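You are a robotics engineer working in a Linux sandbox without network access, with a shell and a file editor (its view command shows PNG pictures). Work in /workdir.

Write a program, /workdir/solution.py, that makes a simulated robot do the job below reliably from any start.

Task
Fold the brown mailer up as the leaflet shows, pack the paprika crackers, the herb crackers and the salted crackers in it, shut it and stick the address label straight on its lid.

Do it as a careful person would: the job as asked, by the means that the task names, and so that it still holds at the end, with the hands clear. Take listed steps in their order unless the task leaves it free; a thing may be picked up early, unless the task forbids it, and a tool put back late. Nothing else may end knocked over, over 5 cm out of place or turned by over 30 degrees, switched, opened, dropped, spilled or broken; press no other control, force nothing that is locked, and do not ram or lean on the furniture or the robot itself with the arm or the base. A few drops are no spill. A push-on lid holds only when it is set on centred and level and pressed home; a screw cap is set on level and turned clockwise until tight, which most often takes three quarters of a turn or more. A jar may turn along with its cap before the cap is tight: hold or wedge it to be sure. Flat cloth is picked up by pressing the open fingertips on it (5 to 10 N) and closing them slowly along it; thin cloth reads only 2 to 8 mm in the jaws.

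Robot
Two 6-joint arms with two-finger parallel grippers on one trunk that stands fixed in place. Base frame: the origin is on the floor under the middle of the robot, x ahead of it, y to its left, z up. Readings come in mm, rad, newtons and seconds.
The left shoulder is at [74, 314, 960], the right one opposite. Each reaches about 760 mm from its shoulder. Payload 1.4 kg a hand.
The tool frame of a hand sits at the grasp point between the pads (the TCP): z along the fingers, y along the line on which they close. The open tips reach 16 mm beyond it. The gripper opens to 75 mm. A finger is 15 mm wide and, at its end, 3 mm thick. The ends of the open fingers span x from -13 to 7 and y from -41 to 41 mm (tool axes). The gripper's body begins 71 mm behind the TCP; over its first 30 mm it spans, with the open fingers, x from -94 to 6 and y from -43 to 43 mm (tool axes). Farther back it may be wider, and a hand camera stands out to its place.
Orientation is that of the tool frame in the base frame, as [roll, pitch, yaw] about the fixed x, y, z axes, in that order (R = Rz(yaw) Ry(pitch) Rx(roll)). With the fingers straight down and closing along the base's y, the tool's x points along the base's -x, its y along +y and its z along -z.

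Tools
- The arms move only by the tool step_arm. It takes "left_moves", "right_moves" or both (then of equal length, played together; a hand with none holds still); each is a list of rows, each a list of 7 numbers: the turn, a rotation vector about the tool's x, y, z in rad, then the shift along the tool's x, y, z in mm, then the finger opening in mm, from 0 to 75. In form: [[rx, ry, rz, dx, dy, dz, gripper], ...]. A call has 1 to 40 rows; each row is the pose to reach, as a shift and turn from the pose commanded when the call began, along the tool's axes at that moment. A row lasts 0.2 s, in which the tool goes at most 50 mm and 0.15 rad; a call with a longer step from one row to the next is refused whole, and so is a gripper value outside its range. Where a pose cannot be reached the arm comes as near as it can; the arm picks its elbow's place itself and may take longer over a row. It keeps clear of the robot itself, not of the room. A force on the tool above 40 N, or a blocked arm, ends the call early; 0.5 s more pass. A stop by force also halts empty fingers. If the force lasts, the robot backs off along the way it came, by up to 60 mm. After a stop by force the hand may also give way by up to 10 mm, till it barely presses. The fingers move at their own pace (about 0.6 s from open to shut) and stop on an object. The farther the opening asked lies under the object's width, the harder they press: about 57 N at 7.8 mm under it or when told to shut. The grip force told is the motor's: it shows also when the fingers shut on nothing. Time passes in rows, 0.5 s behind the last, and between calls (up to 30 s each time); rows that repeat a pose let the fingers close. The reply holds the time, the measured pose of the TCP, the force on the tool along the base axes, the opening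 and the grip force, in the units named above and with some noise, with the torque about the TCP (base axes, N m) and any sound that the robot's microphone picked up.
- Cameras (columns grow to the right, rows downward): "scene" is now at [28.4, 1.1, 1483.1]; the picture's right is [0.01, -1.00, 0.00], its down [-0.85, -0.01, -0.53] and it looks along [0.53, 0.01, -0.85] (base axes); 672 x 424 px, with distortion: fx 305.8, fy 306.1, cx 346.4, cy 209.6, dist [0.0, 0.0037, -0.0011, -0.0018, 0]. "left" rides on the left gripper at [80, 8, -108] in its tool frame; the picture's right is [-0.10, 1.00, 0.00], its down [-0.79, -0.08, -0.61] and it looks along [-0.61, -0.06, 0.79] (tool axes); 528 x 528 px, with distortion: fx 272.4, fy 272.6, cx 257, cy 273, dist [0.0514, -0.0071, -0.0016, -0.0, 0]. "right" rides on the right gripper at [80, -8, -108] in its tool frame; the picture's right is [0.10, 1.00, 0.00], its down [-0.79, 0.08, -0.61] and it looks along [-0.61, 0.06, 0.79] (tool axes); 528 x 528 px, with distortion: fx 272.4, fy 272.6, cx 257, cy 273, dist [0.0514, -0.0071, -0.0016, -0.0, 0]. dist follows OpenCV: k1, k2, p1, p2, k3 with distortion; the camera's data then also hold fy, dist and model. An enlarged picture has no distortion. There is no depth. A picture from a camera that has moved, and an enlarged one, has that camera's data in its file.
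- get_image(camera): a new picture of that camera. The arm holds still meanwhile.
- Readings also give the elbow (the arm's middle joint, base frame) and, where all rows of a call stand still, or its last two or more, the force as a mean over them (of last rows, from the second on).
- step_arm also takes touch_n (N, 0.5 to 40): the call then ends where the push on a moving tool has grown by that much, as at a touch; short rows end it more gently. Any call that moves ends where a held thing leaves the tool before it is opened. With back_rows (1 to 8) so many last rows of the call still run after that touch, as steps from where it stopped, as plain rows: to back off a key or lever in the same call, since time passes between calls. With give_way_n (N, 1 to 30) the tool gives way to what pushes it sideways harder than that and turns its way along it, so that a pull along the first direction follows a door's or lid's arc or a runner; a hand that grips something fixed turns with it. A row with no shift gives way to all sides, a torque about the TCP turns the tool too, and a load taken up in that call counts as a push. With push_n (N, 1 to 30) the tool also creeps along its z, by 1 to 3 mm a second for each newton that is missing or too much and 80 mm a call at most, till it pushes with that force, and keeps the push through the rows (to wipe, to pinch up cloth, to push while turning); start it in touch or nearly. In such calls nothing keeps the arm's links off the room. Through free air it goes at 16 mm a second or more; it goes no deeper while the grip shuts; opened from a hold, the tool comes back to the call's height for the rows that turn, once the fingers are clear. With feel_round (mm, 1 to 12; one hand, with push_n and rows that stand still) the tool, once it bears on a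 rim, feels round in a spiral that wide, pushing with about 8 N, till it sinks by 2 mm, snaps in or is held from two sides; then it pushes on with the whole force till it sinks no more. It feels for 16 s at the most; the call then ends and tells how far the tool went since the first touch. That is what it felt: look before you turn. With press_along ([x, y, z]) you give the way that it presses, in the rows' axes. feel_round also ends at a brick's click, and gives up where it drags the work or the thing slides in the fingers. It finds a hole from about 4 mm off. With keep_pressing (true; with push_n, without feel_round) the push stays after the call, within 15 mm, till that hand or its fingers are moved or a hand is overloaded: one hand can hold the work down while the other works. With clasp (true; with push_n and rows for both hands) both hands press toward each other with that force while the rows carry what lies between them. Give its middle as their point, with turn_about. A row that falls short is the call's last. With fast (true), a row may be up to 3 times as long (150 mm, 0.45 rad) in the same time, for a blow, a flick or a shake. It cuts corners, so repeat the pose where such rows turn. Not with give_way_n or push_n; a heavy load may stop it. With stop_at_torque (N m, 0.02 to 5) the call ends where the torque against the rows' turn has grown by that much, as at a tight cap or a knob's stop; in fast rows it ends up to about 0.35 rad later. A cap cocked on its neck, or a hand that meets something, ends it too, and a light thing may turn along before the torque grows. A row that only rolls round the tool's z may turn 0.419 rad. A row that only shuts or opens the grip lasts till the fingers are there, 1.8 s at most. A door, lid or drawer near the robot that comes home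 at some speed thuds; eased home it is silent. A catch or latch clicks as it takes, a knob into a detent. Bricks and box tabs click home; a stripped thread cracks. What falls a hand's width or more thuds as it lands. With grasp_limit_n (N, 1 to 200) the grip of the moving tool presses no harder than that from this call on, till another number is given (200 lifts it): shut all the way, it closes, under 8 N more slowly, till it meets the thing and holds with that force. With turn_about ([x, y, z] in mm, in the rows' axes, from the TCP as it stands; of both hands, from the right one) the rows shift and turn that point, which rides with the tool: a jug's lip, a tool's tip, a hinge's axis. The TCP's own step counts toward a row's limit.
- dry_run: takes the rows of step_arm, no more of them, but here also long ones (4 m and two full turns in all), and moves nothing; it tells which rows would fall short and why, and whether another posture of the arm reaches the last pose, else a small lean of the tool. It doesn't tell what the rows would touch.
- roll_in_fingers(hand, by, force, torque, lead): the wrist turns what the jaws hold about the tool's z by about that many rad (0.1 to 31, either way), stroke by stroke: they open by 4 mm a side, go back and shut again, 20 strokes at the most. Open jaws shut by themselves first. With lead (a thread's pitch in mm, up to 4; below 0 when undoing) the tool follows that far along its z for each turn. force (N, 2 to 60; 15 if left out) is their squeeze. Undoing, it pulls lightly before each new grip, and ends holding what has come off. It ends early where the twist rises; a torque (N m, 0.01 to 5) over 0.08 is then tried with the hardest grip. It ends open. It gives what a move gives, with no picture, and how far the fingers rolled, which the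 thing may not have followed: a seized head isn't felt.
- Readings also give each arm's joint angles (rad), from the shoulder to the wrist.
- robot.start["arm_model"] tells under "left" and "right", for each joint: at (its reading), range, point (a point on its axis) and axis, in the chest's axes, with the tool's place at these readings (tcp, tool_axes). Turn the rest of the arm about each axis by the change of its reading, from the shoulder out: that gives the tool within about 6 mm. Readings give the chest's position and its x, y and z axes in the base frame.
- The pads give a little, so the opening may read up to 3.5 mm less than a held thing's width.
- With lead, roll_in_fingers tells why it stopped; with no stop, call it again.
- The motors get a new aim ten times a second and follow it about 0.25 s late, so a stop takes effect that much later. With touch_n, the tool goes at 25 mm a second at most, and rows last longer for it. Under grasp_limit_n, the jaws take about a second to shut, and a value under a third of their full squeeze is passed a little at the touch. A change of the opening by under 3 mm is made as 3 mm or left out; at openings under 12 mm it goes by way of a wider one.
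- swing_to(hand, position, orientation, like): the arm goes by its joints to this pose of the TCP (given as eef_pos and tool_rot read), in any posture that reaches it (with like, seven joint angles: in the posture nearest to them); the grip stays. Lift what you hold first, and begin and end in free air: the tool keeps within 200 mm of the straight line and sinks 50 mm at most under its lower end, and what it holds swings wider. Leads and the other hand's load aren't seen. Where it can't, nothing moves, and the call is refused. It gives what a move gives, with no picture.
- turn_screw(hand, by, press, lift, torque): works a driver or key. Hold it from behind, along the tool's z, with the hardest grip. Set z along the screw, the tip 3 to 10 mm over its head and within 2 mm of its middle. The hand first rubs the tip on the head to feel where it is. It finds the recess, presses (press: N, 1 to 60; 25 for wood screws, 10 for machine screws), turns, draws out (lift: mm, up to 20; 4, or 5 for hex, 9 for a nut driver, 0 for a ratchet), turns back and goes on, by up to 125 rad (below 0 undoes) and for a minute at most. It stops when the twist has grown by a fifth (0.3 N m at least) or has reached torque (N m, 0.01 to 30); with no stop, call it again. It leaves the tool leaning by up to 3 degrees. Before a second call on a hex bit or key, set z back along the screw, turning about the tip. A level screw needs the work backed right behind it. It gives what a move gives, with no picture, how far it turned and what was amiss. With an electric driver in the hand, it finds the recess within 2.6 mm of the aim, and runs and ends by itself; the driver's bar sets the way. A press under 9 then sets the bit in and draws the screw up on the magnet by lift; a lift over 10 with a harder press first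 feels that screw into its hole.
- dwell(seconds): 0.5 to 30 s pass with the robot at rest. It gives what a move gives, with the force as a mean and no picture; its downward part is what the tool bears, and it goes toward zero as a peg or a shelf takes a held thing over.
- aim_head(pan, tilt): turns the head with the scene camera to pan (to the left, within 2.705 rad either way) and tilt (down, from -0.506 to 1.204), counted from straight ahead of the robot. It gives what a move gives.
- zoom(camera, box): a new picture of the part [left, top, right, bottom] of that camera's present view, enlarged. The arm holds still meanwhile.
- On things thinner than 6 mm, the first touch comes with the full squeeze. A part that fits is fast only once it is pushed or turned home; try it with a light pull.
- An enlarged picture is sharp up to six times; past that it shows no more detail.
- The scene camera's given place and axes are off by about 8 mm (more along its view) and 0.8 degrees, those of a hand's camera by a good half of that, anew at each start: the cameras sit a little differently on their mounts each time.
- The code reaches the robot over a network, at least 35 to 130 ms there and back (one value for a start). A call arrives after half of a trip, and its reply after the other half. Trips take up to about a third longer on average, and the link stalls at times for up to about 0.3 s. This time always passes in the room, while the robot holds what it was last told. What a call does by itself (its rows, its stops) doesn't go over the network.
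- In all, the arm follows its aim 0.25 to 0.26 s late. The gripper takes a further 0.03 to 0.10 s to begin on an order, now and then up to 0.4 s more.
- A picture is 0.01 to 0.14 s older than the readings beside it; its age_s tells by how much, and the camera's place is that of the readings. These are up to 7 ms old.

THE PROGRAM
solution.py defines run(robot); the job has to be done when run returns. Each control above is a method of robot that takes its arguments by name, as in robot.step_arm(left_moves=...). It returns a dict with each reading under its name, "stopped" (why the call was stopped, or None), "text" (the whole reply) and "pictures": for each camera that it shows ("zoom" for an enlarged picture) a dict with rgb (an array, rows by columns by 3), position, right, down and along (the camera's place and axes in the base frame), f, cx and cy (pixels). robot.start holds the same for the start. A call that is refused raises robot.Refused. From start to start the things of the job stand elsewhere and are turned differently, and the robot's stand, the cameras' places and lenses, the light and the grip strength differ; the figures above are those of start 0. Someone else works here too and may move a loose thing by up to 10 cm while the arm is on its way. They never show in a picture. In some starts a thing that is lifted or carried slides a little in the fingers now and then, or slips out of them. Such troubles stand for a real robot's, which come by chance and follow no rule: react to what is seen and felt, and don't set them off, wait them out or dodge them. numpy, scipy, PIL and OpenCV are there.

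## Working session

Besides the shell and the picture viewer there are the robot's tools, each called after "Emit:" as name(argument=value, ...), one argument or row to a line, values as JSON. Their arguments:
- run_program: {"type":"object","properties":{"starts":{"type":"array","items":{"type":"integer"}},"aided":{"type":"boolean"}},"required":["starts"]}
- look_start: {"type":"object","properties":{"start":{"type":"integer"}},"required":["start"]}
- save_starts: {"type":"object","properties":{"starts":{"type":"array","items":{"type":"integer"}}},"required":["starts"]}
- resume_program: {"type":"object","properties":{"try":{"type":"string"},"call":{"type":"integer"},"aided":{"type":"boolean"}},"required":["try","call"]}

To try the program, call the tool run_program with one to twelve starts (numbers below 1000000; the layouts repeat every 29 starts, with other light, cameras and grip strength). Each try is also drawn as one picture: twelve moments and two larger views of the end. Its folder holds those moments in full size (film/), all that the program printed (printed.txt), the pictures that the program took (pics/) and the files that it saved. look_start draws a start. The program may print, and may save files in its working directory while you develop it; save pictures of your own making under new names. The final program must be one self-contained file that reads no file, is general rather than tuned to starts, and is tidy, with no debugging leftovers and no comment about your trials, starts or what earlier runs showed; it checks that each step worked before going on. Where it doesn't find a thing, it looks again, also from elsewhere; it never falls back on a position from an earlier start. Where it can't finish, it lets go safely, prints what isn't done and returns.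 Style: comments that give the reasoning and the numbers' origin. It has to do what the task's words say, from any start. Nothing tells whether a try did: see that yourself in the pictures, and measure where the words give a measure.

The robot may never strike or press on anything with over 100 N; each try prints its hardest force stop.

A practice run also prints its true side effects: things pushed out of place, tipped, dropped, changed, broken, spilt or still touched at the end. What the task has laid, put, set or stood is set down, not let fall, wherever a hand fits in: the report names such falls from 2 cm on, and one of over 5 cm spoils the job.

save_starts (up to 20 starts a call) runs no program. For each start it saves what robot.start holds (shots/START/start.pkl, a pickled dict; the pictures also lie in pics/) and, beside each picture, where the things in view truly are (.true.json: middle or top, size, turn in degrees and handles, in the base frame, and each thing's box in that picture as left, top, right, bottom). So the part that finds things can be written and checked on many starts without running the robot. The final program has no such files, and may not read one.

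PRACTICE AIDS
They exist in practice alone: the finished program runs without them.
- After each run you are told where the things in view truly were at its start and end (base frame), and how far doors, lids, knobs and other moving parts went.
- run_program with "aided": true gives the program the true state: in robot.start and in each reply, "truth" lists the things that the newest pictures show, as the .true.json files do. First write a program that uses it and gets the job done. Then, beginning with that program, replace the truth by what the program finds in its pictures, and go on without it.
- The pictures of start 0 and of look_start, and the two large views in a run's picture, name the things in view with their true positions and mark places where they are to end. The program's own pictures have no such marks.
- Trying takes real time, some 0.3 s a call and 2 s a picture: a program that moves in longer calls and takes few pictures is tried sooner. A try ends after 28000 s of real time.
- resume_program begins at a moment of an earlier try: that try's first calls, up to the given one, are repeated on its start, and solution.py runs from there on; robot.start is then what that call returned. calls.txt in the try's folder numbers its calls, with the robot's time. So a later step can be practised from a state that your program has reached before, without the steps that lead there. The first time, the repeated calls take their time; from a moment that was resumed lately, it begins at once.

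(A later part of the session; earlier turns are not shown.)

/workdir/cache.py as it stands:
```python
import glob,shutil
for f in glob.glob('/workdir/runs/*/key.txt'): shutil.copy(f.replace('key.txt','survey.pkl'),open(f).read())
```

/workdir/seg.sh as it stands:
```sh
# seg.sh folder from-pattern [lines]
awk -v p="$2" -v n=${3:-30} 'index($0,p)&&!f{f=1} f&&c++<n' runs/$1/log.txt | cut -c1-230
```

```bash
cd /workdir; for s in 0 2 4; do echo "--- $s"; bash seg.sh 083_start$s "===== roll" 22; done
```

```text
--- 0
===== roll the left side over call 119 t 247 wall 820 [422.  -38.8 -13.9]
carry left [422.  -38.8 -13.9] -> [420.  -38.8 -15. ]
120 250s carry/carry x4 L(-59,43,31) e(3,1,0) F(0,-1,0) w2.2 off(3,1,0) tilt 0  
121 251s first/bear x6 L(-59,43,31) e(2,2,-2) F(1,-1,9) w2.2   
122 LOOK roll_side/first place err [3.  0.  0.1]  unseen L T lw rt ri rw
123 255s pull_lid_upright/move x14 R(139,-141,155) e(-3,-2,-1) F(-2,0,1) w70.2 off(0,0,0) tilt 0  
124 258s first/pull_lid_upright x13 R(81,-72,119) e(2,0,-1) F(3,1,0) w2.2 B=75 rw=3  
125 260s first/pull_lid_upright x7 R(46,-72,121) e(4,-1,-2) F(3,2,7) w2.2 lo=19 L=8 rbe=82  
126 262s first/let_go x7 L(-66,67,74) e(0,0,1) F(0,0,-1) w30.4 F=78  
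127 267s stand_flap_up/move x16 L(-5,224,75) e(-2,-2,-2) F(0,1,0) w0.0 ro=35 B=88  
128 268s roll_over/stand_flap_up x4 L(-5,196,30) e(1,3,0) F(1,2,1) w0.0   
129 271s roll_over/stand_flap_up x9 L(-5,121,87) e(0,2,0) F(1,1,1) w56.1 lfe=88 lo=87 lbe=89  
130 273s roll_over/stand_flap_up x10 L(-5,79,50) e(-3,3,0) F(-2,1,3) w56.1 lfe=97 lo=90 lt=54 li=52  
131 276s roll_over/fold_inner_down x9 L(-5,89,19) e(2,-5,17) F(-6,2,15) w27.5 F=73 lfe=89 lt=34 li=108  
132 279s roll_over/seat x9 L(-5,94,17) e(4,-5,21) F(-4,3,7) w18.7 lt=38 li=116  
TROUBLE roll the left side over the left hand has not got what it should hold
134 281s recover/let_go x7 L(-35,94,69) e(3,0,2) F(2,-1,0) w42.5 lfe=80 lo=64 lt=33 li=75  
135 283s recover/let_go x8 R(43,-118,159) e(0,-2,0) F(0,1,-1) w26.2 lo=59 lbe=79 L=0 rw=9 off(-20,-10,-11) tilt 0  
136 286s park/move x10 L(-131,407,339) e(-3,1,3) F(-2,0,-2) w42.5 rfe=73 B=61 rbe=74  
137 289s park/move x12 R(64,-344,337) e(0,-1,2) F(1,0,0) w26.2   
138 LOOK _run_code/recover place err [-22.  -4. -11.] rfe 79>73 ro 40>34 B 89>61 unseen F lfe lbe lo lt li
===== roll the left side over call 138 t 289 wall 962 [401.  -42.9 -25.9]
--- 2
===== roll the left side over call 129 t 286 wall 979 [471.  211.5  16.3]
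carry left [471.  211.5  16.3] -> [420.  131.5 -10. ]
130 290s carry/carry x12 L(-60,43,31) e(3,0,1) F(-1,0,0) w2.2 lo=30 off(2,0,0) tilt 1  
131 292s first/bear x6 L(-60,43,31) e(1,1,-3) F(1,2,9) w2.2 ro=32 lo=27  
132 LOOK roll_side/first place err [ 0.5 -1.3  0.3] ro 37>32 unseen L T lw rt ri rw
133 295s pull_lid_upright/move x13 R(140,-141,154) e(0,2,0) F(-3,-2,0) w70.2 off(0,0,0) tilt 0  
134 298s first/pull_lid_upright x13 R(81,-72,119) e(0,0,-3) F(1,1,0) w2.2 B=75 rw=4  
135 300s first/pull_lid_upright x7 R(46,-72,121) e(3,-1,-6) F(1,1,6) w2.2 lo=25 L=9  
136 302s first/let_go x7 L(-64,70,74) e(0,-1,1) F(1,-1,-1) w30.2 F=78  
137 307s stand_flap_up/move x16 L(-5,224,75) e(0,-1,0) F(1,0,1) w0.0 ro=27 B=87  
138 308s roll_over/stand_flap_up x4 L(-5,196,30) e(-2,-1,-3) F(2,2,-2) w0.0   
139 311s roll_over/stand_flap_up x9 L(-5,121,87) e(0,3,0) F(1,2,0) w56.2 lfe=89 lo=89 lbe=89  
140 313s roll_over/stand_flap_up x10 L(-5,79,50) e(-3,5,-1) F(-1,1,4) w56.2 F=74 lfe=97 li=53 lt=55  
141 316s roll_over/fold_inner_down x9 L(-5,90,19) e(0,-2,13) F(-6,2,16) w27.4 lfe=89 li=109 lt=38  
142 318s roll_over/seat x9 L(-5,94,17) e(1,-1,15) F(-6,0,11) w14.0 li=120 lt=47  
TROUBLE roll the left side over the left hand has not got what it should hold
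144 320s recover/let_go x6 L(-35,94,69) e(2,-1,1) F(1,0,0) w37.4 lfe=84 lo=73 li=72 lt=32 off(-3,-1,0) tilt 0  
145 323s recover/let_go x8 R(43,-118,159) e(1,0,-1) F(1,1,0) w26.3 lfe=79 lo=61 li=78 lbe=80 L=1 rw=10 off(-20,-13,-11) tilt 0  
146 326s park/move x9 L(-59,256,337) e(-1,-1,1) F(0,0,-2) w37.4 rfe=72 ro=30 B=74 off(-24,-13,-12) tilt 0  
147 329s park/move x13 R(70,-516,343) e(-1,0,2) F(0,0,-1) w26.3 lfe=75 lo=50 li=65 lt=29 lbe=76  
148 LOOK _run_code/recover place err [-25.9  -9.1 -12. ] F 90>76 B 89>74 lt 38>29 unseen
===== roll the left side over call 148 t 329 wall 1129 [394.5 121.1 -21.7]
--- 4
===== roll the left side over call 178 t 351 wall 1077 [443.2 123.1  19.8]
carry left [443.2 123.1  19.8] -> [370.   93.1   0. ]
179 354s carry/carry x9 L(-63,43,31) e(2,-1,1) F(1,1,-1) w2.2 off(1,-1,1) tilt 1  
180 356s first/bear x6 L(-63,43,31) e(-2,2,-1) F(0,-1,6) w2.2 ro=35 off(-2,-1,0) tilt 0  
181 LOOK roll_side/first place err [-1.9 -0.8 -0.2]  unseen L T lw rt ri rw
182 360s pull_lid_upright/move x15 R(138,-141,156) e(-2,-1,0) F(0,0,0) w70.0 off(0,0,0) tilt 0  
183 363s first/pull_lid_upright x13 R(81,-72,119) e(2,-3,0) F(2,-1,1) w2.2 B=75 rw=3  
184 365s first/pull_lid_upright x7 R(46,-72,121) e(5,-5,-2) F(2,-1,7) w2.2 lo=24 rbe=80 L=8  
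185 367s first/let_go x7 L(-65,69,74) e(1,-1,2) F(0,-1,0) w30.4 F=79  
186 372s stand_flap_up/move x16 L(-5,224,75) e(-2,-1,-1) F(0,0,1) w0.0 ro=32  
187 374s roll_over/stand_flap_up x4 L(-5,196,30) e(-1,1,-1) F(0,0,0) w0.0   
188 376s roll_over/stand_flap_up x9 L(-5,121,87) e(0,3,0) F(1,1,0) w55.9 lfe=89 lt=4 lo=89 lbe=89  
189 379s roll_over/stand_flap_up x10 L(-5,79,50) e(-1,2,-2) F(-1,0,3) w55.9 li=52 lfe=97 lt=56 F=74  
190 381s roll_over/fold_inner_down x9 L(-5,90,19) e(4,-1,11) F(-7,4,21) w27.1 li=110 lfe=90 lt=39  
191 384s roll_over/seat x9 L(-5,94,17) e(6,1,12) F(-2,2,4) w11.2 li=121 lt=51  
192 385s roll_over/seat x9 L(-3,96,22) e(0,0,0) F(-6,4,30) w9.8 lt=56 F=77   left hand out of reach, approached as far as the arm can
TROUBLE roll the left side over the arm was stopped: a pose is out of reach
194 387s recover/let_go x6 L(-14,91,4) e(0,0,0) F(2,-2,5) w33.9 li=111 lt=43 off(-3,3,0) tilt 0   left hand out of reach, approached as far as the arm can
195 389s recover/let_go x6 R(43,-121,158) e(-24,-17,-33) F(1,1,-2) w26.2 B=87 rw=14 off(-10,2,-3) tilt 0  
196 393s park/move x11 L(41,296,343) e(6,-3,-17) F(1,-1,-1) w8.7 li=121 lt=57 F=79 B=83 rfe=72 L=0 off(75,206,13) tilt 18  
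198 397s park/move x14 R(40,-481,335) e(-6,8,12) F(2,0,0) w26.2 off(69,210,15) tilt 17  
200 LOOK _run_code/recover place err [ 69.7 209.8  15. ] li 63>120 lfe 73>89 lt 38>58 lo 50>90 lbe 77>89 F 90>81 B 89>83 unseen T rbe ro rt ri rw
```

```bash
cd /workdir; ls src runs | tr '\n' ' '; grep -l "click" runs/*/log.txt | head -20; grep -l click runs/*/printed.txt | head
```

```text
runs: 002_start0 003_start0 004_start0 005_start0 005_start4 005_start5 006_start0 007_start0 007_start3 008_start0 009_start0 010_start5 011_start5 012_start5 013_start5 014_start5 015_start5 016_start5 017_start5 018_start5 019_start5 020_start5 021_start5 022_start5 023_start5 024_start5 025_start5 026_start5 027_start5 028_start5 029_start5 030_start5 031_start5 032_start5 033_start5 034_start5 035_start5 036_start5 037_start5 038_start5 039_start5 040_start5 041_start5 042_start5 043_start5 044_start5 045_start5 046_start5 047_start5 048_start5 049_start5 050_start5 051_start5 052_start5 053_start5 054_start5 055_start5 056_start5 057_start5 058_start5 059_start5 060_start5 061_start5 062_start5 063_start5 064_start5 065_start5 066_start5 067_start5 068_start5 069_start5 070_start5 071_start5 072_start5 073_start5 074_start5 075_start5 076_start5 077_start5 078_start5 079_start0 079_start1 079_start10 079_start13 079_start14 079_start2 079_start3 079_start4 079_start5 079_start6 079_start7 079_start8 080_start0 080_start1 080_start2 080_start5 081_start0 081_start1 081_start2 081_start5 082_start0 082_start5 083_start0 083_start1 083_start10 083_start13 083_start2 083_start3 083_start4 083_start5  src: b.py box.py e1.py e10.py e11.py e12.py e13.py e14.py e15.py e16.py e17.py e18.py e19.py e2.py e20.py e21.py e22.py e23.py e24.py e25.py e26.py e27.py e28.py e29.py e3.py e30.py e4.py e5.py e6.py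 e7.py e8.py e9.py geo.py k.py lib0.py lib1.py lib2.py plan.py st.py st_old.py vis0.py runs/058_start5/log.txt
runs/063_start5/log.txt
runs/083_start0/log.txt
runs/083_start1/log.txt
runs/083_start3/log.txt
runs/083_start0/printed.txt
runs/083_start1/printed.txt
runs/083_start3/printed.txt
```

```bash
cd /workdir; for s in 1 3 13; do echo "--- $s"; bash seg.sh 083_start$s "===== roll" 18 | tail -14; done
```

```text
--- 1
134 LOOK roll_side/first place err [-1.2 -0.6  0.3]  unseen L T lt li lw rw
135 293s pull_lid_upright/move x16 L(138,141,156) e(-1,0,0) F(-3,0,0) w70.4   
136 296s first/pull_lid_upright x12 L(81,72,119) e(3,4,-1) F(2,2,0) w2.3 lw=3 off(1,-1,0) tilt 0  
137 298s first/pull_lid_upright x7 L(46,72,121) e(3,5,-3) F(2,1,7) w2.3 rbe=86 lbe=86 L=5  
138 300s first/let_go x7 R(-64,-69,74) e(0,0,-1) F(0,0,0) w30.4   
139 305s stand_flap_up/move x16 R(-5,-224,75) e(-2,-1,-1) F(0,2,1) w0.0 lfe=74 lo=35  
140 307s roll_over/stand_flap_up x4 R(-5,-196,30) e(-4,0,-1) F(0,0,0) w0.0   
141 309s roll_over/stand_flap_up x9 R(-5,-121,87) e(0,-7,-4) F(-1,-5,2) w55.4 rfe=89 ro=90 ri=-2 rbe=89 rw=-16  
142 312s roll_over/stand_flap_up x10 R(-5,-79,50) e(13,-24,13) F(-6,-10,18) w54.8 rfe=101 rt=59 ri=1 rbe=132 rw=-9 lbe=77 L=12 off(5,15,1) tilt 0  
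143 314s roll_over/fold_inner_down x9 R(-5,-89,19) e(33,0,41) F(-9,-7,28) w24.6 rfe=106 ro=93 rt=68 rbe=145 off(9,14,3) tilt 0  
144 317s roll_over/seat x9 R(-5,-94,17) e(41,13,47) F(-6,-4,18) w5.8 rbe=138 T=-3  
145 318s roll_over/seat x9 R(34,-82,59) e(0,0,0) F(-12,-6,31) w5.6 rt=71   right hand out of reach, approached as far as the arm can
TROUBLE roll the right side over the arm was stopped: a pose is out of reach
147 320s recover/let_go x7 L(51,137,158) e(-32,1,-25) F(0,0,-2) w26.3 rfe=93 ro=90 rt=45 B=85 rbe=96 lw=9 L=1 off(-4,14,17) tilt 0  
--- 3
181 LOOK roll_side/first place err [ 0.7 -1.2 -0.3]  unseen L T lt li lw rw
182 369s pull_lid_upright/move x12 L(139,141,155) e(0,1,-2) F(1,-1,0) w69.7   
183 372s first/pull_lid_upright x12 L(81,72,119) e(4,4,0) F(1,2,2) w2.3 B=75 lw=3  
184 374s first/pull_lid_upright x7 L(46,72,121) e(7,5,-1) F(2,2,8) w2.3 lbe=80 ro=23 L=8  
185 376s first/let_go x7 R(-62,-69,74) e(-2,0,1) F(-1,1,-1) w30.4 F=79  
186 380s stand_flap_up/move x16 R(-5,-224,75) e(0,-1,0) F(0,0,0) w0.0 lo=33  
187 382s roll_over/stand_flap_up x4 R(-5,-196,30) e(0,-5,-1) F(1,-2,0) w0.0   
188 384s roll_over/stand_flap_up x9 R(-5,-121,87) e(0,-4,0) F(0,-1,-1) w55.9 rfe=89 ro=88 rbe=89  
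189 387s roll_over/stand_flap_up x10 R(-5,-79,50) e(-3,-4,-1) F(-1,0,3) w56.1 F=75 rfe=97 rt=59 ri=49  
190 390s roll_over/fold_inner_down x9 R(-5,-89,19) e(1,2,12) F(-5,-1,13) w26.7 rfe=89 rt=42 ri=108  
191 392s roll_over/seat x9 R(-5,-94,17) e(2,-1,14) F(-1,-2,2) w10.3 rt=50 ri=123  
192 395s roll_over/seat x9 R(-5,-94,10) e(-2,-2,10) F(-6,-1,27) w9.0 F=78 rt=55  
193 397s roll_over/seat x7 R(-5,-94,20) e(3,0,7) F(0,0,-1) w14.3 rt=48  
194 399s roll_over/seat x9 R(-5,-94,17) e(3,-1,9) F(0,0,2) w8.6 rt=57  
--- 13
207 LOOK roll_side/first place err [-0.7 -2.2  0.3]  unseen L T lt li lw rw
208 412s pull_lid_upright/move x14 L(150,141,146) e(2,0,-3) F(-3,1,1) w70.3   
209 415s first/pull_lid_upright x14 L(81,72,119) e(5,4,0) F(1,2,0) w2.3 B=74 lw=4  
210 417s first/pull_lid_upright x7 L(46,72,121) e(6,5,-2) F(1,3,7) w2.3 rfe=72 ro=21 lbe=79 L=9  
211 419s first/let_go x7 R(-64,-69,74) e(0,-1,1) F(1,1,-1) w30.4 F=79  
212 424s stand_flap_up/move x16 R(-5,-224,75) e(0,1,-1) F(1,-1,0) w0.0 lo=32  
213 425s roll_over/stand_flap_up x4 R(-5,-196,30) e(-1,-3,0) F(0,-1,-1) w0.0   
214 428s roll_over/stand_flap_up x9 R(-5,-121,87) e(0,-3,1) F(1,-2,-1) w55.4 rfe=89 ro=88 rt=4 rbe=89  
215 430s roll_over/stand_flap_up x10 R(-5,-79,50) e(-2,-5,-2) F(0,0,4) w55.8 rfe=97 rt=54 F=73 ri=56  
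216 433s roll_over/fold_inner_down x9 R(-5,-89,19) e(1,2,15) F(-6,-1,17) w27.1 rfe=89 rt=38 ri=109  
217 436s roll_over/seat x9 R(-5,-94,17) e(2,2,17) F(-6,-2,12) w17.2 rt=43 ri=117  
TROUBLE roll the right side over the right hand has not got what it should hold
219 438s recover/let_go x7 L(43,118,159) e(1,0,1) F(2,-1,0) w26.4 rt=46 F=76 B=80 lw=10 off(0,2,2) tilt 0  
220 440s recover/let_go x7 R(-35,-94,69) e(0,0,1) F(1,0,-1) w39.9 ro=84 rt=33 ri=83 B=73 L=0 off(-23,-14,-2) tilt 5  
```

```bash
cd /workdir; cut -c1-200 runs/058_start5/log.txt | tail -22; echo; cut -c1-200 runs/063_start5/log.txt | head -40;  bash seg.sh 083_start3 "194 399s" 7
```

```text
150 rebase [362. -64. 740.] -6.0
153 touch t=290 l err [ 1.9 -1.6  3. ] [-0.4 -0.4 -0. ] F [0 0 0] M [ 3 -2  3] g 0.0
        box [0 0 1] yaw -6 tilt 0 bw=89 l=1 lbe=90 lfe=90 liw=102 low=90 lwt=77 rbe=-1 rlw=-1
{'fw': 83.3, 'bw': 89.4, 'low': 89.6, 'lwt': 76.8, 'liw': 102.3} 40.1
155 press5 t=291 l err [ 0.9 -2.3  1.2] [-0.4 -0.1 -0.2] F [ 1 -1  4] M [ 3  0 -2] g 0.0
        box [0 0 1] yaw -6 tilt 0 bw=89 l=1 lbe=90 lfe=89 liw=99 low=90 lwt=80 rbe=-1 rlw=-1
{'fw': 83.3, 'bw': 89.4, 'low': 89.6, 'lwt': 80.0, 'liw': 99.1} 39.9
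157 press10 t=293 l err [ 0.3 -2.4 -0.3] [-0.4 -0.2 -0.3] F [0 1 9] M [ 3 -4  0] g 0.0 heard: click, click
        box [0 0 1] yaw -6 tilt 0 bw=89 l=1 lbe=90 lfe=90 liw=98 low=90 lwt=81 rbe=-1 rlw=-1
{'fw': 83.3, 'bw': 89.4, 'low': 89.6, 'lwt': 80.7, 'liw': 98.5} 39.4
159 press15 t=294 l err [-0.1 -1.9 -2.3] [-0.3  0.  -0.4] F [ 0  0 13] M [ 7 -3 -2] g 0.0
        box [0 0 1] yaw -6 tilt 0 bw=89 l=1 lbe=90 lfe=90 liw=93 low=90 lwt=87 rbe=-1 rlw=-1
{'fw': 83.3, 'bw': 89.4, 'low': 89.6, 'lwt': 87.3, 'liw': 93.1} 40.3
161 press20 t=295 l err [-0.8 -2.6 -3.9] [-0.2  0.1 -0.4] F [ 1  0 17] M [13 -9  0] g 0.0
        box [0 0 1] yaw -6 tilt 0 bw=89 l=1 lbe=90 lfe=90 liw=86 low=90 lwt=94 rbe=-1 rlw=-1
{'fw': 83.3, 'bw': 89.4, 'low': 89.6, 'lwt': 94.2, 'liw': 86.3} 40.0
163 press25 t=296 l err [-2.5 -2.2 -6. ] [-0.   0.6 -0.5] F [ 1  0 23] M [17 -7  0] g 0.0
        box [0 0 1] yaw -6 tilt 0 bw=90 l=1 lbe=90 lfe=90 liw=86 low=90 lwt=95 rbe=-1 rlw=-1
{'fw': 83.3, 'bw': 89.5, 'low': 89.6, 'lwt': 94.9, 'liw': 85.5} 39.9
165 off t=299 l err [ 2.7 -0.   5.1] [ 0.1 -0.9 -0.4] F [ 0  0 -1] M [-4  1 -1] g 0.0
        box [0 0 2] yaw -6 tilt 0 bw=90 l=1 lbe=90 lfe=90 liw=86 low=90 lwt=94 rbe=-1 rlw=-1
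{'fw': 83.3, 'bw': 89.5, 'low': 89.5, 'lwt': 93.8, 'liw': 85.5} 40.1

fw=84 lbe=79 lfe=72 low=26 rbe=75 rfe=72
118 carried L e2,-3,4 F1,-1,0 g2.5 | box=1,-2,3,0,1
119 rebase [379. -17.] 0.0
121 roll L e2,-2,4 F1,-1,0 g2.6 | box=0,7,10,1,5 fw=80 low=37
122 under R e-2,-1,-2 F1,-1,-1 g0.0 | THING feeder 1@4/10
123 35 L e3,-3,2 F-1,3,9 g2.5 R e3,-5,-3 F2,-1,-1 g0.0 | box=4,1,2,2,0 fw=84 lfe=76 low=32 riw=10 row=22 rwt=11
124 90 R e0,-2,-3 F1,-1,1 g0.0 | rbe=89 rfe=89 riw=6 row=89 rwt=8
125 back R e-2,-1,-1 F-2,1,0 g0.0 | rfe=79 riw=1 row=41 rwt=2
127 carried L e9,3,6 F-2,4,3 g2.5 | box=17,8,3,-2,1 lfe=73 rbe=75
130 rebase [368. -56.] -2.0
133 lid R e-1,1,4 F0,-1,2 g2.1 | box=24,48,5,-6,2 bw=68 l=8 rlw=-4
134 upright R e0,-1,-7 F1,0,5 g2.0 | box=0,42,3,-5,1 bw=86 l=4 rbe=79
135 rebase [369. -14.] -5.0
137  L e3,-2,2 F2,1,-1 g0.0 | THING tray 3@2/5
138 90 L e4,2,2 F0,0,0 g55.8 | box=-4,-2,3,-3,1 lbe=89 lfe=89 liw=4 low=88 lwt=4 rlw=0
139 60 L e0,0,0 F0,1,3 g72.9 | fw=74 lfe=99 liw=16 low=90 lwt=61
140 push L e2,8,-4 F-1,1,1 g51.0 | box=11,5,3,-11,1 fw=83 lfe=90 liw=13 lwt=71 rlw=-8 row=29
141 flat L e6,9,-1 F-2,2,2 g46.0 | box=14,5,3,-13,1 liw=16 lwt=86
142 round L e-9,4,-5 F-2,0,2 g60.1 | box=8,4,3,-10,1 lwt=91
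143 down L e-1,5,1 F-1,0,3 g34.8 | liw=52 lwt=94 rbe=76 row=25 THING tray 3@5/6
144 close L e-1,4,2 F-1,1,4 g25.4 | liw=66 THING tray 8@2/3
145 shut L e0,6,4 F-3,4,7 g9.1 | liw=110 lwt=70 THING tray 8@0/8
    84.9 86.4 90.4 69.9 110.2 N 51.7
147 7 L e-1,5,4 F-2,2,1 g9.4 |
    84.9 86.4 90.3 70.4 109.7 N 16.7
149 drag12 L e-4,5,3 F-2,2,18 g9.4 | liw=106 lwt=74
    84.9 86.4 90.3 74.3 105.9 N 17.1
151 drag16 L e-4,6,4 F-2,1,23 g9.4 | liw=101 lwt=80 heard: click, click
    85.0 86.4 90.3 79.8 100.6 N 17.2
153 drag20 L e-8,8,1 F-2,2,26 g9.6 |
    85.1 86.4 90.3 79.8 100.6 N 18.3
155 rest L e-2,5,3 F-1,1,0 g9.4 |
156 open L e2,0,4 F0,0,-2 g36.5 | box=7,1,2,-9,0
    85.5 86.4 89.6 79.5 99.6 N 0.0
159 press L e-4,1,-4 F0,-1,18 g0.0 | fw=86 liw=86 lwt=95
160 off L e1,-2,6 F0,0,0 g0.0 |
    86.1 86.4 89.5 93.7 85.6 N 35.3
163 anchor L e1,1,1 F0,0,3 g8.8 | THING tray 2@3/9
166 carried L e2,-1,3 F2,-1,-1 g8.8 | box=5,-4,3,-1,1 THING tray 8@1/2
167 bear L e0,0,0 F2,-1,7 g8.8 | THING tray 8@0/4
194 399s roll_over/seat x9 R(-5,-94,17) e(3,-1,9) F(0,0,2) w8.6 rt=57  
195 402s roll_over/seat x10 R(-5,-94,10) e(-2,-3,2) F(-2,-1,23) w8.8 rt=60 ri=119  
196 404s roll_over/seat x7 R(-5,-94,20) e(1,1,-2) F(1,0,-1) w14.7 F=81 rt=53  
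197 406s roll_over/seat x9 R(-5,-94,17) e(1,-1,1) F(1,0,0) w8.8 rt=59  
198 409s roll_over/seat x10 R(-5,-94,10) e(-5,-3,0) F(-3,-1,23) w8.8   
199 411s roll_over/seat x7 R(-5,-94,20) e(0,0,-2) F(0,1,-1) w14.9 rt=54  
TROUBLE roll the right side over the tabs of the right side do not click
```

```bash
cd /workdir; cut -c1-200 runs/063_start5/log.txt | sed -n 41,62p; grep -n "def " src/st.py | tr '\n' ' ' | cut -c1-900; awk '/def roll/,/def seat|def pack|def anchor/' src/st.py | head -60
```

```text
168 rebase [376.  -4.] -1.0
171 90 R e-2,-2,-2 F1,-2,2 g55.8 | rbe=89 rfe=89 row=88
172 flat R e-3,-6,-5 F-2,-2,3 g55.9 | riw=12 row=90 rwt=99
173 down R e0,3,1 F-1,-1,4 g37.1 | riw=43
174 close R e1,2,1 F0,1,6 g25.7 | riw=60
    86.9 87.8 90.3 98.5 60.0 N 5.0
176 shut R e2,1,5 F-1,-1,7 g8.5 | box=0,4,1,0,0 riw=108 rwt=72
    86.9 87.8 90.0 72.2 108.0 N 52.1
178 7 R e2,2,3 F0,0,1 g9.1 |
    86.9 87.8 89.9 72.5 107.7 N 13.3
180 drag12 R e1,1,4 F-3,-1,18 g9.2 | riw=99 rwt=81 heard: click, click
    86.9 87.8 90.2 81.2 99.2 N 13.6
182 drag16 R e0,0,2 F-1,0,20 g9.4 |
    86.9 87.8 90.1 81.3 99.1 N 14.1
184 drag20 R e-1,0,0 F0,-1,21 g9.4 | right hand out of reach, approached as far as the arm can: row 1 (row 1: the arm would meet the robot's body; short by 7.0 mm and 0.017 rad)
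    86.9 87.8 90.0 82.3 98.1 N 14.8
186 rest R e0,-1,-6 F1,0,13 g9.1 |
187 open R e-36,-19,-46 F0,2,-2 g36.3 | box=-6,-4,5,-2,2
    86.9 87.8 89.6 83.0 97.1 N 0.8
190 press R e-69,-8,-31 F-4,8,30 g16.8 | box=-10,-5,3,-10,1
191 off R e-64,-14,-51 F-4,5,-3 g17.0 | box=-14,-18,10,-10,4 liw=88 lwt=92
    89.1 87.8 89.5 95.1 85.4 N 52.3
1:def both(f): return {h:f(s) for h,s in SIDE.items()} 2:def push_out(b,to): 10:def press(P,F): return [at(P)]+[at(P,F=[0,0,-f]) for f in np.arange(2,F+1,2.5)] 11:def holdpose(h,th=85,g=0,y=45,lean=30,hh=30,F=(0,0,0),M=(0,0,0),**k): 13:def front_wall(b,yR=-38,t=17): 16:    def B(th,f=0.,gap=0): 18:    def A(th,load=1): 32:def carry(b,h,to): 34:def take_wall(b,h,**k): 36:def bear(b,h,F=10): b.go(**{h:[at(F=[0,0,-f]) for f in np.arange(2.5,F+1,2.5)]},tag='bear') 37:def let_go(b,h,back=50,g=30): 39:def crank_plan(b,e,psi,ths,var=-1,h=26,a=18): 50:def back_wall(b,psi=30,roll=14,top=132): 62:    def w(th,g=0,m=0.2,**k): 68:def flap_in(b,h,name,r,a,top=155): 70:    def tip(be,off=5): 72:    def pts(be): 78:def arc(s,c,r,a,off=3,x=0): 80:def ears(b,h,extra=()): 85:def under(s,y,z): return at([0,s*y,z],rot(X,-s*48)@rot(Y,-15)@DOWN,0) 86:def lift_flap(b,h,roll=11,piv=110,back=True): 94:def barpos
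def roll_over(b,h):
    s=SIDE[h]; P=lambda y,z: np.array([0,s*y,z]); A=lambda a,tilt,g,off=3: die(s,arc(s,(98.2,1.4),102,a,off),tilt,g,lean=15+15*min(a,90)/90)
    a0=b.ang[h[0]+'ow']; move(b,h,die(s,P(245,70),48,0,lean=15)); b.go(**{h:[die(s,P(230,30),48,0,lean=15),A(a0-10,48,0)]},v=20)
    b.go(**{h:[A(a,t,g) for a,t,g in ((35,45,0),(50,40,0),(62,35,14),(70,35,28),(78,35,42),(86,35,56),(92,35,56))]},v=15,tag='90')
    B=lambda a,tilt: die(s,arc(s,(96,60),45,90+a),tilt,F=-2.5*P(np.cos(np.radians(a)),np.sin(np.radians(a))))
    b.go(**{h:[B(a,35-a*.25) for a in (15,30,45,60)]},v=10,tag='60')
    b.go(**{h:[B(a,35-a*.25) for a in (75,90,100)]},v=8,tag='flat'); b.look('flat',cam=h)
    K=lambda y,z,tilt,out=102: die(s,P(y,z),tilt,(out-y)/np.cos(np.radians(tilt)),(0,0,-2))
    b.go(**{h:[K(54,46,8,106),K(59,36,5,104),K(65,26,2)]},v=5,tag='down'); b.look('down',cam=h)
    b.go(**{h:[K(y,z,0) for y,z in ((69,22),(73,19),(77,16),(81,14),(85,13))]},v=5,tag='close'); b.look('close',cam=h)
    b.go(**{h:[at(P(95,13)-5*X,g=11)]*5},tag='11'); b.look('11',cam=h)
    b.go(**{h:[at(P(95,13)-5*X,g=0)]*8},tag='squeeze'); b.look('squeeze',cam=h)
def first_side(b):
    ears(b,'right'); let_go(b,'left'); move(b,'left'); move(b,'right'); observe(b)
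    ears(b,'left',[('left',under(1,240,50)),('left',under(1,200,14)),('right',lidpose('right',62)),('left',die(1,np.array([0,65,30]),0,37))])
    lift_flap(b,'left'); b.go(right=[holdpose('right',90)]); let_go(b,'right'); observe(b)
    take_lid(b,'right'); observe(b); roll_over(b,'left')
def two(s,A,B,z,F=(0,0,0)):
    m=np.array([1,s,1.]); A,B=np.array(A)*m,np.array(B)*m; y=unit(B-A); z=np.array(z)*m; R=frame(z-y*(y@z),s*y); g=min(75,np.linalg.norm(B-A))
    return at(A+y*g/2,R,g,np.array(F)*m)
def twist_over(b,h):
    s=SIDE[h]; P=lambda y,z: np.array([0,s*y,z]); A=lambda a,tilt,g,off=3: die(s,arc(s,(98.2,1.4),102,a,off),tilt,g,lean=15+15*min(a,90)/90)
    a0=b.ang[h[0]+'ow']; move(b,h,die(s,P(245,70),48,0,lean=15)); b.go(**{h:[die(s,P(230,30),48,0,lean=15),A(a0-10,48,0)]},v=20)
    b.go(**{h:[moved(A(a,t,g),np.eye(3),t=-X*min(28,a-30)) for a,t,g in ((35,45,0),(50,40,0),(62,35,14),(70,35,28),(78,35,42),(86,35,56),(92,35,56))]},v=15,tag='90')
    def T(a,x,B,z,fx=0): return two(s,arc(1,(96,60),45,90+a,x=x),B,z,[fx,-2.5*np.cos(np.radians(a)),-2.5*np.sin(np.radians(a))])
    b.go(**{h:[T(15,-35,(-70,142,72),(.5,-.5,-.7)),T(30,-35,(-95,110,72),(.5,-.4,-.7)),T(50,-35,(-103,84,68),(.4,-.3,-.8)),T(75,-35,(-103,72,46),(.4,-.25,-.8))]},v=10,tag='60')
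    b.go(**{h:[T(75,-18,(-52,78,46),(.5,-.25,-.8),2.5)]},v=5,tag='push')
    b.go(**{h:[T(88,-18,(-52,78,43),(.5,-.2,-.8),2.5),T(100,-18,(-52,78,40),(.5,-.1,-.9),2.5)]},v=8,tag='flat')
    b.go(**{h:[T(100,-22,(-72,84,42),(.5,-.1,-.9)),T(100,-22,(-68,108,42),(.5,-.1,-.9)),T(100,-18,(-36,121,42),(.5,-.15,-.85)),T(100,-5,(-5,110,45),(.5,-.15,-.85))]},v=12,tag='round')
    K=lambda y,z,tilt,out=102: die(s,P(y,z),tilt,(out-y)/np.cos(np.radians(tilt)),(0,0,-2))
    b.go(**{h:[K(54,46,8,106),K(59,36,5,104),K(65,26,2)]},v=5,tag='down')
    b.go(**{h:[K(y,z,0) for y,z in ((69,22),(73,20),(77,19))]},v=5,tag='close')
def show(b,h):
    f=b.last[h+'_finger_force']; b.look('obs',cam=h); log('   ',*[b.ang[k] for k in ('fw','bw',h[0]+'ow',h[0]+'wt',h[0]+'iw')],'N',f)
def sidepose(s,z=28,g=0,F=(0,0,0),lean=25,tilt=0): return at([-8,s*95,z],rot(X,-s*tilt)@rot(Y,-lean)@DOWN,g,F)
def anchor(b,h):
def roll2(b,h):
    s=SIDE[h]; P=lambda y,z: np.array([0,s*y,z]); A=lambda a,tilt,g,off=3: die(s,arc(s,(98.2,1.4),102,a,off),tilt,g,lean=15+15*min(a,90)/90)
    a0=b.ang[h[0]+'ow']; move(b,h,die(s,P(245,70),48,0,lean=15)); b.go(**{h:[die(s,P(230,30),48,0,lean=15),A(a0-10,48,0)]},v=20)
    b.go(**{h:[A(a,t,g) for a,t,g in ((45,42,0),(62,35,14),(70,35,28),(78,35,42),(86,35,56),(92,35,56))]},v=15,tag='90')
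    B=lambda a,tilt: die(s,arc(s,(96,60),45,90+a),tilt,F=-2.5*P(np.cos(np.radians(a)),np.sin(np.radians(a))))
    b.go(**{h:[B(a,35-a*.25) for a in (15,30,45,60,75,90,100)]},v=10,tag='flat')
    K=lambda y,z,tilt,out=102: die(s,P(y,z),tilt,(out-y)/np.cos(np.radians(tilt)),(0,0,-2))
    b.go(**{h:[K(54,46,8,106),K(59,36,5,104),K(65,26,2)]},v=5,tag='down')
    b.go(**{h:[K(y,z,0) for y,z in ((69,22),(73,20),(77,19))]},v=5,tag='close'); show(b,h)
def seat(b,h):
```

```bash
cd /workdir; for s in 0 1 2 3 4 5 10 13; do echo "--- $s: $(grep -oE '^[0-9]+ [0-9]+s [a-z_A-Z/]+ .* F=[0-9]+' runs/083_start$s/log.txt | sed -E 's/^[0-9]+ ([0-9]+s) [a-zA-Z_]*\/([a-z_]+) .* F=([0-9]+)/\1 \2 \3;/' | head -22 | tr '\n' ' ')"; done; sed -n 13,31p src/st.py; grep -o "fw=[0-9]*" runs/0{3,4,5}*_start5/log.txt | awk -F'[:=]' '$3>120' | tail -12
```

```text
--- 0: 40s crease_back 1; 78s take 18; 83s move 15; 84s lift_front 72; 89s overfold_front 122; 97s let_go 125; 100s flatten_front 135; 104s flatten_front 78; 116s take 81; 117s take_front 84; 152s let_go 78; 163s take 81; 164s take_front 84; 217s let_go 78; 229s take_front 83; 262s let_go 78; 276s fold_inner_down 73; 296s take 87; 297s take_front 82; 311s let_go 78; 326s seat 81; 347s let_go 78; 
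--- 1: 36s carry 0; 80s take 18; 86s lift_front 74; 89s carry 72; 92s overfold_front 123; 103s flatten_front 134; 106s let_go 78; 122s take 81; 123s take_front 85; 131s overfold_front 140; 132s flatten_solo 145; 136s flatten_solo 91; 139s flatten_solo 82; 158s bear 85; 199s take 82; 202s carry 84; 264s take 81; 268s carry 84; 325s move 78; 339s take 81; 342s carry 84; 366s stand_flap_up 79; 
--- 2: 80s take 20; 87s lift_front 74; 96s overfold_front 138; 97s flatten_solo 143; 100s flatten_solo 83; 104s flatten_solo 76; 113s take 81; 113s take_front 85; 121s overfold_front 122; 129s let_go 127; 132s flatten_front 135; 137s flatten_front 78; 151s take 81; 152s take_front 84; 190s let_go 78; 200s take 81; 201s take_front 84; 255s let_go 78; 265s take 81; 278s lift_flap 85; 302s let_go 78; 313s stand_flap_up 74; 
--- 3: 110s carry 0; 155s take 24; 160s move 20; 162s lift_front 75; 172s overfold_front 138; 173s flatten_solo 145; 177s flatten_solo 88; 180s flatten_solo 77; 190s take 81; 195s carry 84; 198s overfold_front 124; 206s let_go 128; 209s flatten_front 135; 213s flatten_front 79; 228s take_front 84; 264s let_go 79; 274s take_front 84; 328s let_go 79; 339s take_front 84; 376s let_go 79; 387s stand_flap_up 75; 395s seat 78; 
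--- 4: 154s take 18; 160s lift_front 73; 170s overfold_front 139; 171s flatten_solo 144; 174s flatten_solo 85; 177s flatten_solo 77; 186s take 80; 187s take_front 84; 195s overfold_front 123; 202s let_go 128; 206s flatten_front 134; 210s flatten_front 78; 223s take_front 84; 257s let_go 78; 267s take 81; 270s carry 84; 320s let_go 79; 332s take_front 83; 367s let_go 79; 379s stand_flap_up 74; 385s seat 77; 393s move 79; 
--- 5: 99s take 25; 102s let_go 12; 106s lift_front 68; 110s carry 61; 112s overfold_front 115; 117s flatten_front 118; 118s flatten_front 122; 124s flatten_front 136; 128s flatten_front 77; 142s take 81; 150s overfold_front 140; 151s flatten_solo 145; 156s flatten_solo 96; 158s let_go 82; 167s take 71; 172s bear 82; 197s push_ear 85; 204s carry 73; 206s bear 84; 224s carry 73; 226s bear 85; 244s let_go 80; 
--- 10: 111s carry 0; 155s take 25; 162s lift_front 75; 168s overfold_front 121; 176s let_go 127; 179s flatten_front 135; 182s let_go 78; 198s take 81; 198s take_front 83; 237s let_go 78; 247s take 81; 252s bear 85; 311s let_go 78; 328s take 85; 346s let_go 78; 
--- 13: 110s crease_back 1; 168s take 20; 175s lift_front 75; 181s carry 72; 185s overfold_front 138; 186s flatten_solo 144; 190s flatten_solo 81; 193s flatten_solo 77; 201s take 81; 202s take_front 84; 209s overfold_front 123; 217s let_go 126; 220s flatten_front 135; 224s flatten_front 78; 237s take 81; 238s take_front 84; 272s let_go 79; 283s take_front 83; 299s push_ear 87; 338s carry 84; 374s let_go 79; 384s take_front 83; 
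def front_wall(b,yR=-38,t=17):
    RL=rot(X,-40)@rot(Z,-90)@DOWN; H=np.array([14,45,3.])
    R=rot(Y,-t)@rot(X,28)@rot(Z,90)@DOWN; m=R[:,1]*np.sign(R[0,1]); dn=rot(Y,-t)@-Z
    def B(th,f=0.,gap=0):
        o,r,n=wallax(-1,th); return at(o+57.5*r-1.4*n+yR*Y+dn*24+m*(37.5-gap),R,75,n*3.5*min(th/12,1)-f*r)
    def A(th,load=1):
        o,r,n=wallax(-1,th); return at(o+40*r-1.4*n+yR*Y+m*37.5,R,75,load*4.5*n)
    L=lambda f: at(F=[-f,0,-15])
    move(b,'left',at(H+Z*50,RL,50)); move(b,'right',at(B(0,0,12)[0]-dn*55,R,75))
    b.go(left=[at(H+Z*10)],right=[B(0,0,12)],v=15)
    b.go(left=press(H,15),v=3,tag='hold')
    b.go(right=[B(0),B(0,2),B(0,4),B(0,6),B(0,7)],left=[L(f) for f in (0,0,0,0,1,2,3)],v=4,tag='press')
    b.go(right=[B(th,f) for th,f in ((4,7),(8,7),(14,6.5))],v=4,tag='lift')
    b.go(right=[B(th,f) for th,f in ((22,5.5),(30,4.5))],v=4,tag='lift')
    b.go(right=[B(th,f) for th,f in ((45,2.5),(60,1))],left=[L(2)],v=5,tag='lift')
    b.go(right=[A(th) for th in (75,90,105,120,135)],v=8,tag='crease')
    b.go(right=[A(th,0) for th in (120,105,90,78)],left=[L(0)],tag='back')
    b.go(right=[holdpose('right',82,g) for g in (30,0,0,0,0,0)],v=10,tag='shut')
    b.go(left=[at(H),at(H+[0,30,60])],v=15); b.ang['fw']=82
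runs/030_start5/log.txt:fw=140
runs/030_start5/log.txt:fw=145
runs/037_start5/log.txt:fw=138
runs/037_start5/log.txt:fw=141
runs/037_start5/log.txt:fw=143
```

```bash
cd /workdir; python3 cache.py 2>&1 | tail -1; ls cache | wc -l; bash seg.sh 083_start5 "crease_back" 16; echo; bash seg.sh 083_start10 "===== raise the right side" 12; grep -oE "rw=-?[0-9]+|lw=-?[0-9]+" runs/083_start1/log.txt | tr '\n' ' '; grep -h -i "out of reach" runs/083_start{4,10,1}/calls.txt | cut -c1-300 | head
```

```text
8
23 36s raise_back/crease_back x1 L(159,98,81) e(-27,-3,-10) F(-1,-1,1) w2.1   
24 38s crease_back/move x6 R(0,-25,83) e(1,0,0) F(2,0,-1) w0.0   
25 39s raise_back/crease_back x3 R(0,-25,41) e(-2,-2,-3) F(0,1,1) w0.0   
26 41s raise_back/crease_back x7 R(0,-25,3) e(-5,-2,0) F(-4,-1,20) w0.0 L(149,98,69) e(-21,-2,-14) F(0,-1,0) w2.1 ro=0 B=16 lw=31 L=10 off(-49,15,-8) tilt 0  
27 LOOK raise_back/crease_back place err [-50.4   6.1  -7.5] B 24>16 unseen lfe lo lt li rfe ri
28 43s raise_back/crease_back x6 L(148,70,86) e(15,16,-9) F(1,4,0) w24.4 B=24 lw=34 off(8,3,-5) tilt 0  
29 47s raise_back/crease_back x18 L(142,70,92) e(12,9,-3) F(-2,4,2) w24.2 B=33 lw=62 L=1  
30 49s raise_back/crease_back x5 R(0,-25,23) e(1,-1,2) F(1,0,-1) w0.0 lw=37 off(-5,-6,-8) tilt 1  
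31 52s overfold_back/move x7 R(-12,-197,28) e(-1,-2,0) F(-1,1,0) w64.0   
32 53s raise_back/overfold_back x1 R(-12,-197,11) e(-3,-1,-1) F(0,1,1) w64.0   
33 55s raise_back/overfold_back x9 R(-12,-197,3) e(-2,-2,3) F(-3,0,22) w63.4   
34 60s raise_back/overfold_back x19 L(-54,70,77) e(-6,7,-13) F(1,0,1) w24.1 off(-26,-9,-2) tilt 1  
35 63s raise_back/overfold_back x15 L(102,105,118) e(2,1,-2) F(-1,1,0) w36.1 lw=34 L=-1  
36 65s raise_back/overfold_back x6 R(-12,-197,53) e(0,-1,2) F(0,-1,-1) w64.0 L(93,155,139) e(3,0,-2) F(0,0,0) w36.1   
37 LOOK _run_code/raise_back place err [-25.9 -10.2  -2. ] lw 8>34 unseen F B L T lfe lo
===== raise the front wall call 37 t 65 wall 199 [ 313.7 -143.3    0.5]

===== raise the right side call 143 t 279 wall 828 [439.5 -14.5  -4.5]
carry left [439.5 -14.5  -4.5] -> [440.  -14.5  10. ]
144 284s carry/carry x6 L(-58,44,31) e(0,0,0) F(0,0,0) w2.2   
145 LOOK raise_flap/lift_flap place err [ 1.5  1.  -0.5]  unseen L T lw rt ri rw
146 287s lift_flap/move x10 R(0,-250,80) e(2,0,-2) F(1,-2,0) w0.0   
147 288s raise_flap/lift_flap x2 L(-60,50,43) e(0,2,0) F(1,0,0) w2.2 lo=8 off(-1,2,0) tilt 10  
148 290s raise_flap/lift_flap x9 R(0,-198,9) e(12,-19,17) F(3,-10,8) w0.0   
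149 292s raise_flap/lift_flap x4 R(0,-185,56) e(7,-11,-5) F(2,-3,-1) w0.0 L(-60,43,31) e(-3,7,-2) F(0,2,8) w2.4 ro=17 lo=0 rt=11 ri=10 off(-2,6,1) tilt 0  
150 294s raise_flap/lift_flap x9 R(0,-89,103) e(-2,0,-3) F(2,-2,-1) w0.0 ro=5 rt=22 ri=1  
151 296s raise_flap/lift_flap x8 R(0,-220,85) e(-2,-1,-1) F(-2,1,0) w0.0   
152 298s raise_flap/move x9 R(-106,-361,341) e(0,1,3) F(1,-1,0) w0.0   
153 LOOK _run_code/raise_flap place err [-3.1  6.   1. ] ro 42>5 unseen L T lw rt ri rw
lw=27 lw=21 lw=30 lw=27 lw=15 lw=11 rw=-5 lw=19 lw=16 lw=27 lw=12 lw=3 rw=-16 rw=-9 lw=9 lw=3 lw=8 lw=4 
```

```bash
cd /workdir; cat m/a_geom.py | sed -n 60,224p
```

```text
    return Rotation.from_rotvec(v.reshape(-1, 3)).as_matrix().reshape(v.shape[:-1] + (3, 3))


def log_rot(R):
    """Rotation vectors (rad) of matrices."""
    return Rotation.from_matrix(R.reshape(-1, 3, 3)).as_rotvec().reshape(R.shape[:-1])


def rot(axis, deg):
    return exp_rot(unit(axis) * np.radians(deg)[..., None])


def frame(z, y):
    """Tool axes with the fingers along z, closing as nearly along y as they can."""
    z = unit(z)
    x = unit(np.cross(y, z))
    return np.stack([x, np.cross(z, x), z], -1)


def apply(R, v):
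    return (R @ v[..., None])[..., 0]


def leaning(toward, tilt, spin):
    """Fingers down, spun about the vertical, the hand then leant over toward an azimuth."""
    return rot(Z, toward) @ rot(Y, tilt) @ rot(Z, spin - toward) @ DOWN


def grid(*values):
    """All combinations of the values, one a row."""
    return np.stack(np.meshgrid(*values), -1).reshape(-1, len(values)).astype(float)


def newton_step(misses, size, scale):
    """One Gauss-Newton step on `misses`, which takes a batch of steps. Misses far beyond
    `scale` count for little. Returns the step, the misses left, and the normal matrix."""
    batch = misses(np.vstack([np.zeros(size), 0.01 * np.eye(size)]))
    slopes, step = (batch[1:] - batch[0]).T / 0.01, np.zeros(size)
    for _ in range(6):
        weighted = slopes.T / (1 + ((batch[0] + slopes @ step) / scale) ** 2)
        step = -np.linalg.solve(weighted @ slopes, weighted @ batch[0])
    return step, batch[0] + slopes @ step, weighted @ slopes


# A block is an obstacle: its middle, its axes and its half sizes.
Block = namedtuple('Block', 'centre axes half')


def block_gap(points, block):
    """Signed distance from points to a block."""
    d = np.abs((points - block.centre) @ block.axes) - block.half
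    return norm(np.maximum(d, 0)) + np.minimum(d.max(-1), 0)


# ------------------------------------------------------------------ the arms

# Link sizes and joint ranges are those of robot.start["arm_model"]. The joints are
# counted alike on both sides: yaw, shoulder, elbow, wrist pitch, wrist yaw, roll.
# The program's own tool point is the middle between the fingertips, 16 mm past the TCP.
TIP = 16.0
UPPER_ARM, FOREARM, WRIST, HAND = 264.0, np.array([245.0, 0, 60]), 74.0, np.array([44.0, 0, 166.3 + TIP])
AHEAD = np.array([[0, 0, 1.0], [0, 1, 0], [-1, 0, 0]])
LOWEST = np.array([-2.5, -1.54, -1.535, -1.536, -1.536, -2.06])
HIGHEST = np.array([2.5, 2.06, 1.48, 1.536, 1.536, 2.06])
TRUNK = Block(np.array([0, 0, 500.0]), np.eye(3), np.array([166, 700, 360.0]))  # the arms refuse to enter it


def shoulder(side):
    return np.array([60, 300.0 * side, 960])


def forward(side, q):
    """Fingertip point, tool axes, and a point and an axis of each joint."""
    q = np.asarray(q, float)
    R0 = exp_rot(Z * q[..., 0:1])
    R1 = R0 @ exp_rot(Y * q[..., 1:2])
    R2 = R1 @ exp_rot(Y * q[..., 2:3])
    R3 = R2 @ exp_rot(Y * q[..., 3:4])
    R = R3 @ exp_rot(Z * q[..., 4:5]) @ exp_rot(X * q[..., 5:6]) @ AHEAD
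    p1 = shoulder(side) + 20 * R0[..., 0]
    p2 = p1 + UPPER_ARM * R1[..., 2]
    p3 = p2 + R2 @ FOREARM
    p4 = p3 + WRIST * R3[..., 0]
    points = np.stack([p1 - 20 * R0[..., 0], p1, p2, p3, p4, p4], -2)
    axes = np.stack([R0[..., 2], R0[..., 1], R0[..., 1], R0[..., 1], R3[..., 2], R[..., 2]], -2)
    return p4 + R @ HAND, R, points, axes


def inverse(side, P, R):
    """Joint angles for a fingertip pose, and how far (rad) they stay from the nearest limit."""
    W = P - R @ HAND - shoulder(side)
    yaw = np.arctan2(W[..., 1], W[..., 0])
    L = exp_rot(-Z * yaw[..., None]) @ R
    pitch = (np.arctan2(-L[..., 2, 2], L[..., 0, 2]) + 1.8) % (2 * np.pi) - 1.8
    swing = np.arcsin(np.clip(L[..., 1, 2], -1, 1))
    T = exp_rot(-Z * swing[..., None]) @ exp_rot(-Y * pitch[..., None]) @ L
    out = np.hypot(W[..., 0], W[..., 1]) - 20 - WRIST * np.cos(pitch)
    up = W[..., 2] + WRIST * np.sin(pitch)
    fore = norm(FOREARM)
    stretch = (out ** 2 + up ** 2 - UPPER_ARM ** 2 - fore ** 2) / (2 * UPPER_ARM * fore)
    bend = np.arccos(np.clip(stretch, -1, 1))
    lift = np.arctan2(out, up) - np.arctan2(fore * np.sin(bend), UPPER_ARM + fore * np.cos(bend))
    elbow = bend - np.arctan2(FOREARM[0], FOREARM[2])
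    q = np.stack([yaw, lift, elbow, pitch - lift - elbow, swing, np.arctan2(T[..., 2, 1], T[..., 1, 1])], -1)
    room = np.minimum(q - LOWEST, HIGHEST - q).min(-1)
    return q, np.minimum(room, np.minimum(bend - 0.3, (0.98 - stretch) * 5))  # a straight elbow is a limit too


def robot_joints(side, q):
    """The seven angles by which the robot itself names this posture."""
    return [-side * q[0], q[1], 0.0, q[2] + np.pi / 2, q[3], np.pi / 2 + side * q[4], -side * q[5]]


def weight_torque(side, q):
    """Torque (N m) of the arm's own weight on each joint, from rough link masses."""
    P, R, points, axes = forward(side, q)
    middles = np.concatenate([(points[..., 1:4, :] + points[..., 2:5, :]) / 2, points[..., 4:5, :],
                              (P + R @ [-44, 0, -101])[..., None, :]], -2)
    borne = np.triu(np.ones((6, 5)), -1) * [1.5, 1.0, 0.45, 0.4, 0.7]
    lever = borne @ middles - borne.sum(1)[:, None] * points
    return (np.cross(lever, -9.81e-3 * Z) * axes).sum(-1)


# The hand as points and balls (x, y, z, radius) from the fingertips, measured in the scene
# camera's pictures. A finger is a wedge that widens toward -x; its y counts from the pad.
FINGER = np.array([(7, 0, z, 0) for z in np.linspace(0, -71, 6)]
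                  + [(-6, 0, 0, 0), (-25, 0, -24, 0), (-47, 0, -46, 0), (-68, 0, -64, 0), (-94, 0, -73, 0),
                     (7, 3, 0, 0), (-6, 3, 0, 0), (7, 4.5, -15, 0), (-15, 4.5, -12, 0), (7, 6.5, -30, 0),
                     (-30, 6.5, -30, 0), (7, 15, -51, 0), (-52, 15, -51, 0)]
                  + [(x, 25, -72, 0) for x in np.linspace(7, -94, 5)], float)
PALM = np.array([(x, y, -95, 9) for x in (-86, -65, -44, -23, -2) for y in (-37, -12, 12, 37)]
                + [(-44, 0, z, 30) for z in (-126, -151, -176, -201)]
                + [(x, 0, -136, 8) for x in (0, 20, 40, 60)] + [(80, 0, -128, 14)], float)
RADII = np.r_[np.zeros(2 * len(FINGER)), PALM[:, 3], 33, 33, 34, 34, [40] * 5]
FEW = np.r_[0, 5, 10, 20, 23, len(FINGER) + np.array([0, 5, 10, 20, 23]), 2 * len(FINGER):len(RADII)]
NEAR_TIP = np.r_[np.tile(norm(FINGER[:, :3]) < 35, 2), np.zeros(len(RADII) - 2 * len(FINGER), bool)]


def arm_balls(side, q, opening):
    """Middles of the balls (see RADII) that make up fingers, palm, wrist and forearm."""
    P, R, points, axes = forward(side, q)
    finger = FINGER[:, :3] + Y * np.asarray(opening)[..., None, None] / 2
    palm = np.broadcast_to(PALM[:, :3], finger.shape[:-2] + (len(PALM), 3))
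    hand = P[..., None, :] + np.concatenate([finger, finger * [1, -1, 1], palm], -2) @ transposed(R)
    elbow, bend, wrist = (points[..., k, :] for k in (2, 3, 4))
    arm = ([wrist + axes[..., 4, :] * k for k in (47, 70)] + [bend, (bend + wrist) / 2]
           + [bend + (elbow - bend) * k for k in (0.12, 0.3, 0.5, 0.7, 1)])
    return np.concatenate([hand, np.stack(arm, -2)], -2)


def hand_gap(P, R, opening, points):
    """Rough distance from a hand to the nearest of some points; each part is cut out by planes."""
    local = ((points - P[..., None, :]) @ R).astype(np.float32)
    x, y, z = local[..., 0], np.abs(local[..., 1]), local[..., 2]
    out = y - opening / 2
    parts = [(-out, z, -46 - z, x - 7, (-x - 6) * 0.746 + z * 0.665, (out - 3) * 0.98 + z * 0.2),  # finger's end
             (-out, z + 46, -87 - z, x - 7, -x - 95, (-x - 47) * 0.5 + (z + 46) * 0.867, out - 25,
              (out - 13) * 0.9 + (z + 46) * 0.43),  # finger's root
             (x - 7, -x - 95, y - 46, z + 87, -104 - z),  # rail
             (np.hypot(x + 44, y) - 30, z + 104, -215 - z),  # motor
             (np.abs(x - 80) - 15, y - 22, np.abs(z + 124) - 16),  # camera
             (x - 70, -x - 15, y - 9, np.abs(z + 136) - 8)]  # its stem
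    return np.min([np.maximum.reduce(part) for part in parts], 0).min(-1)
```

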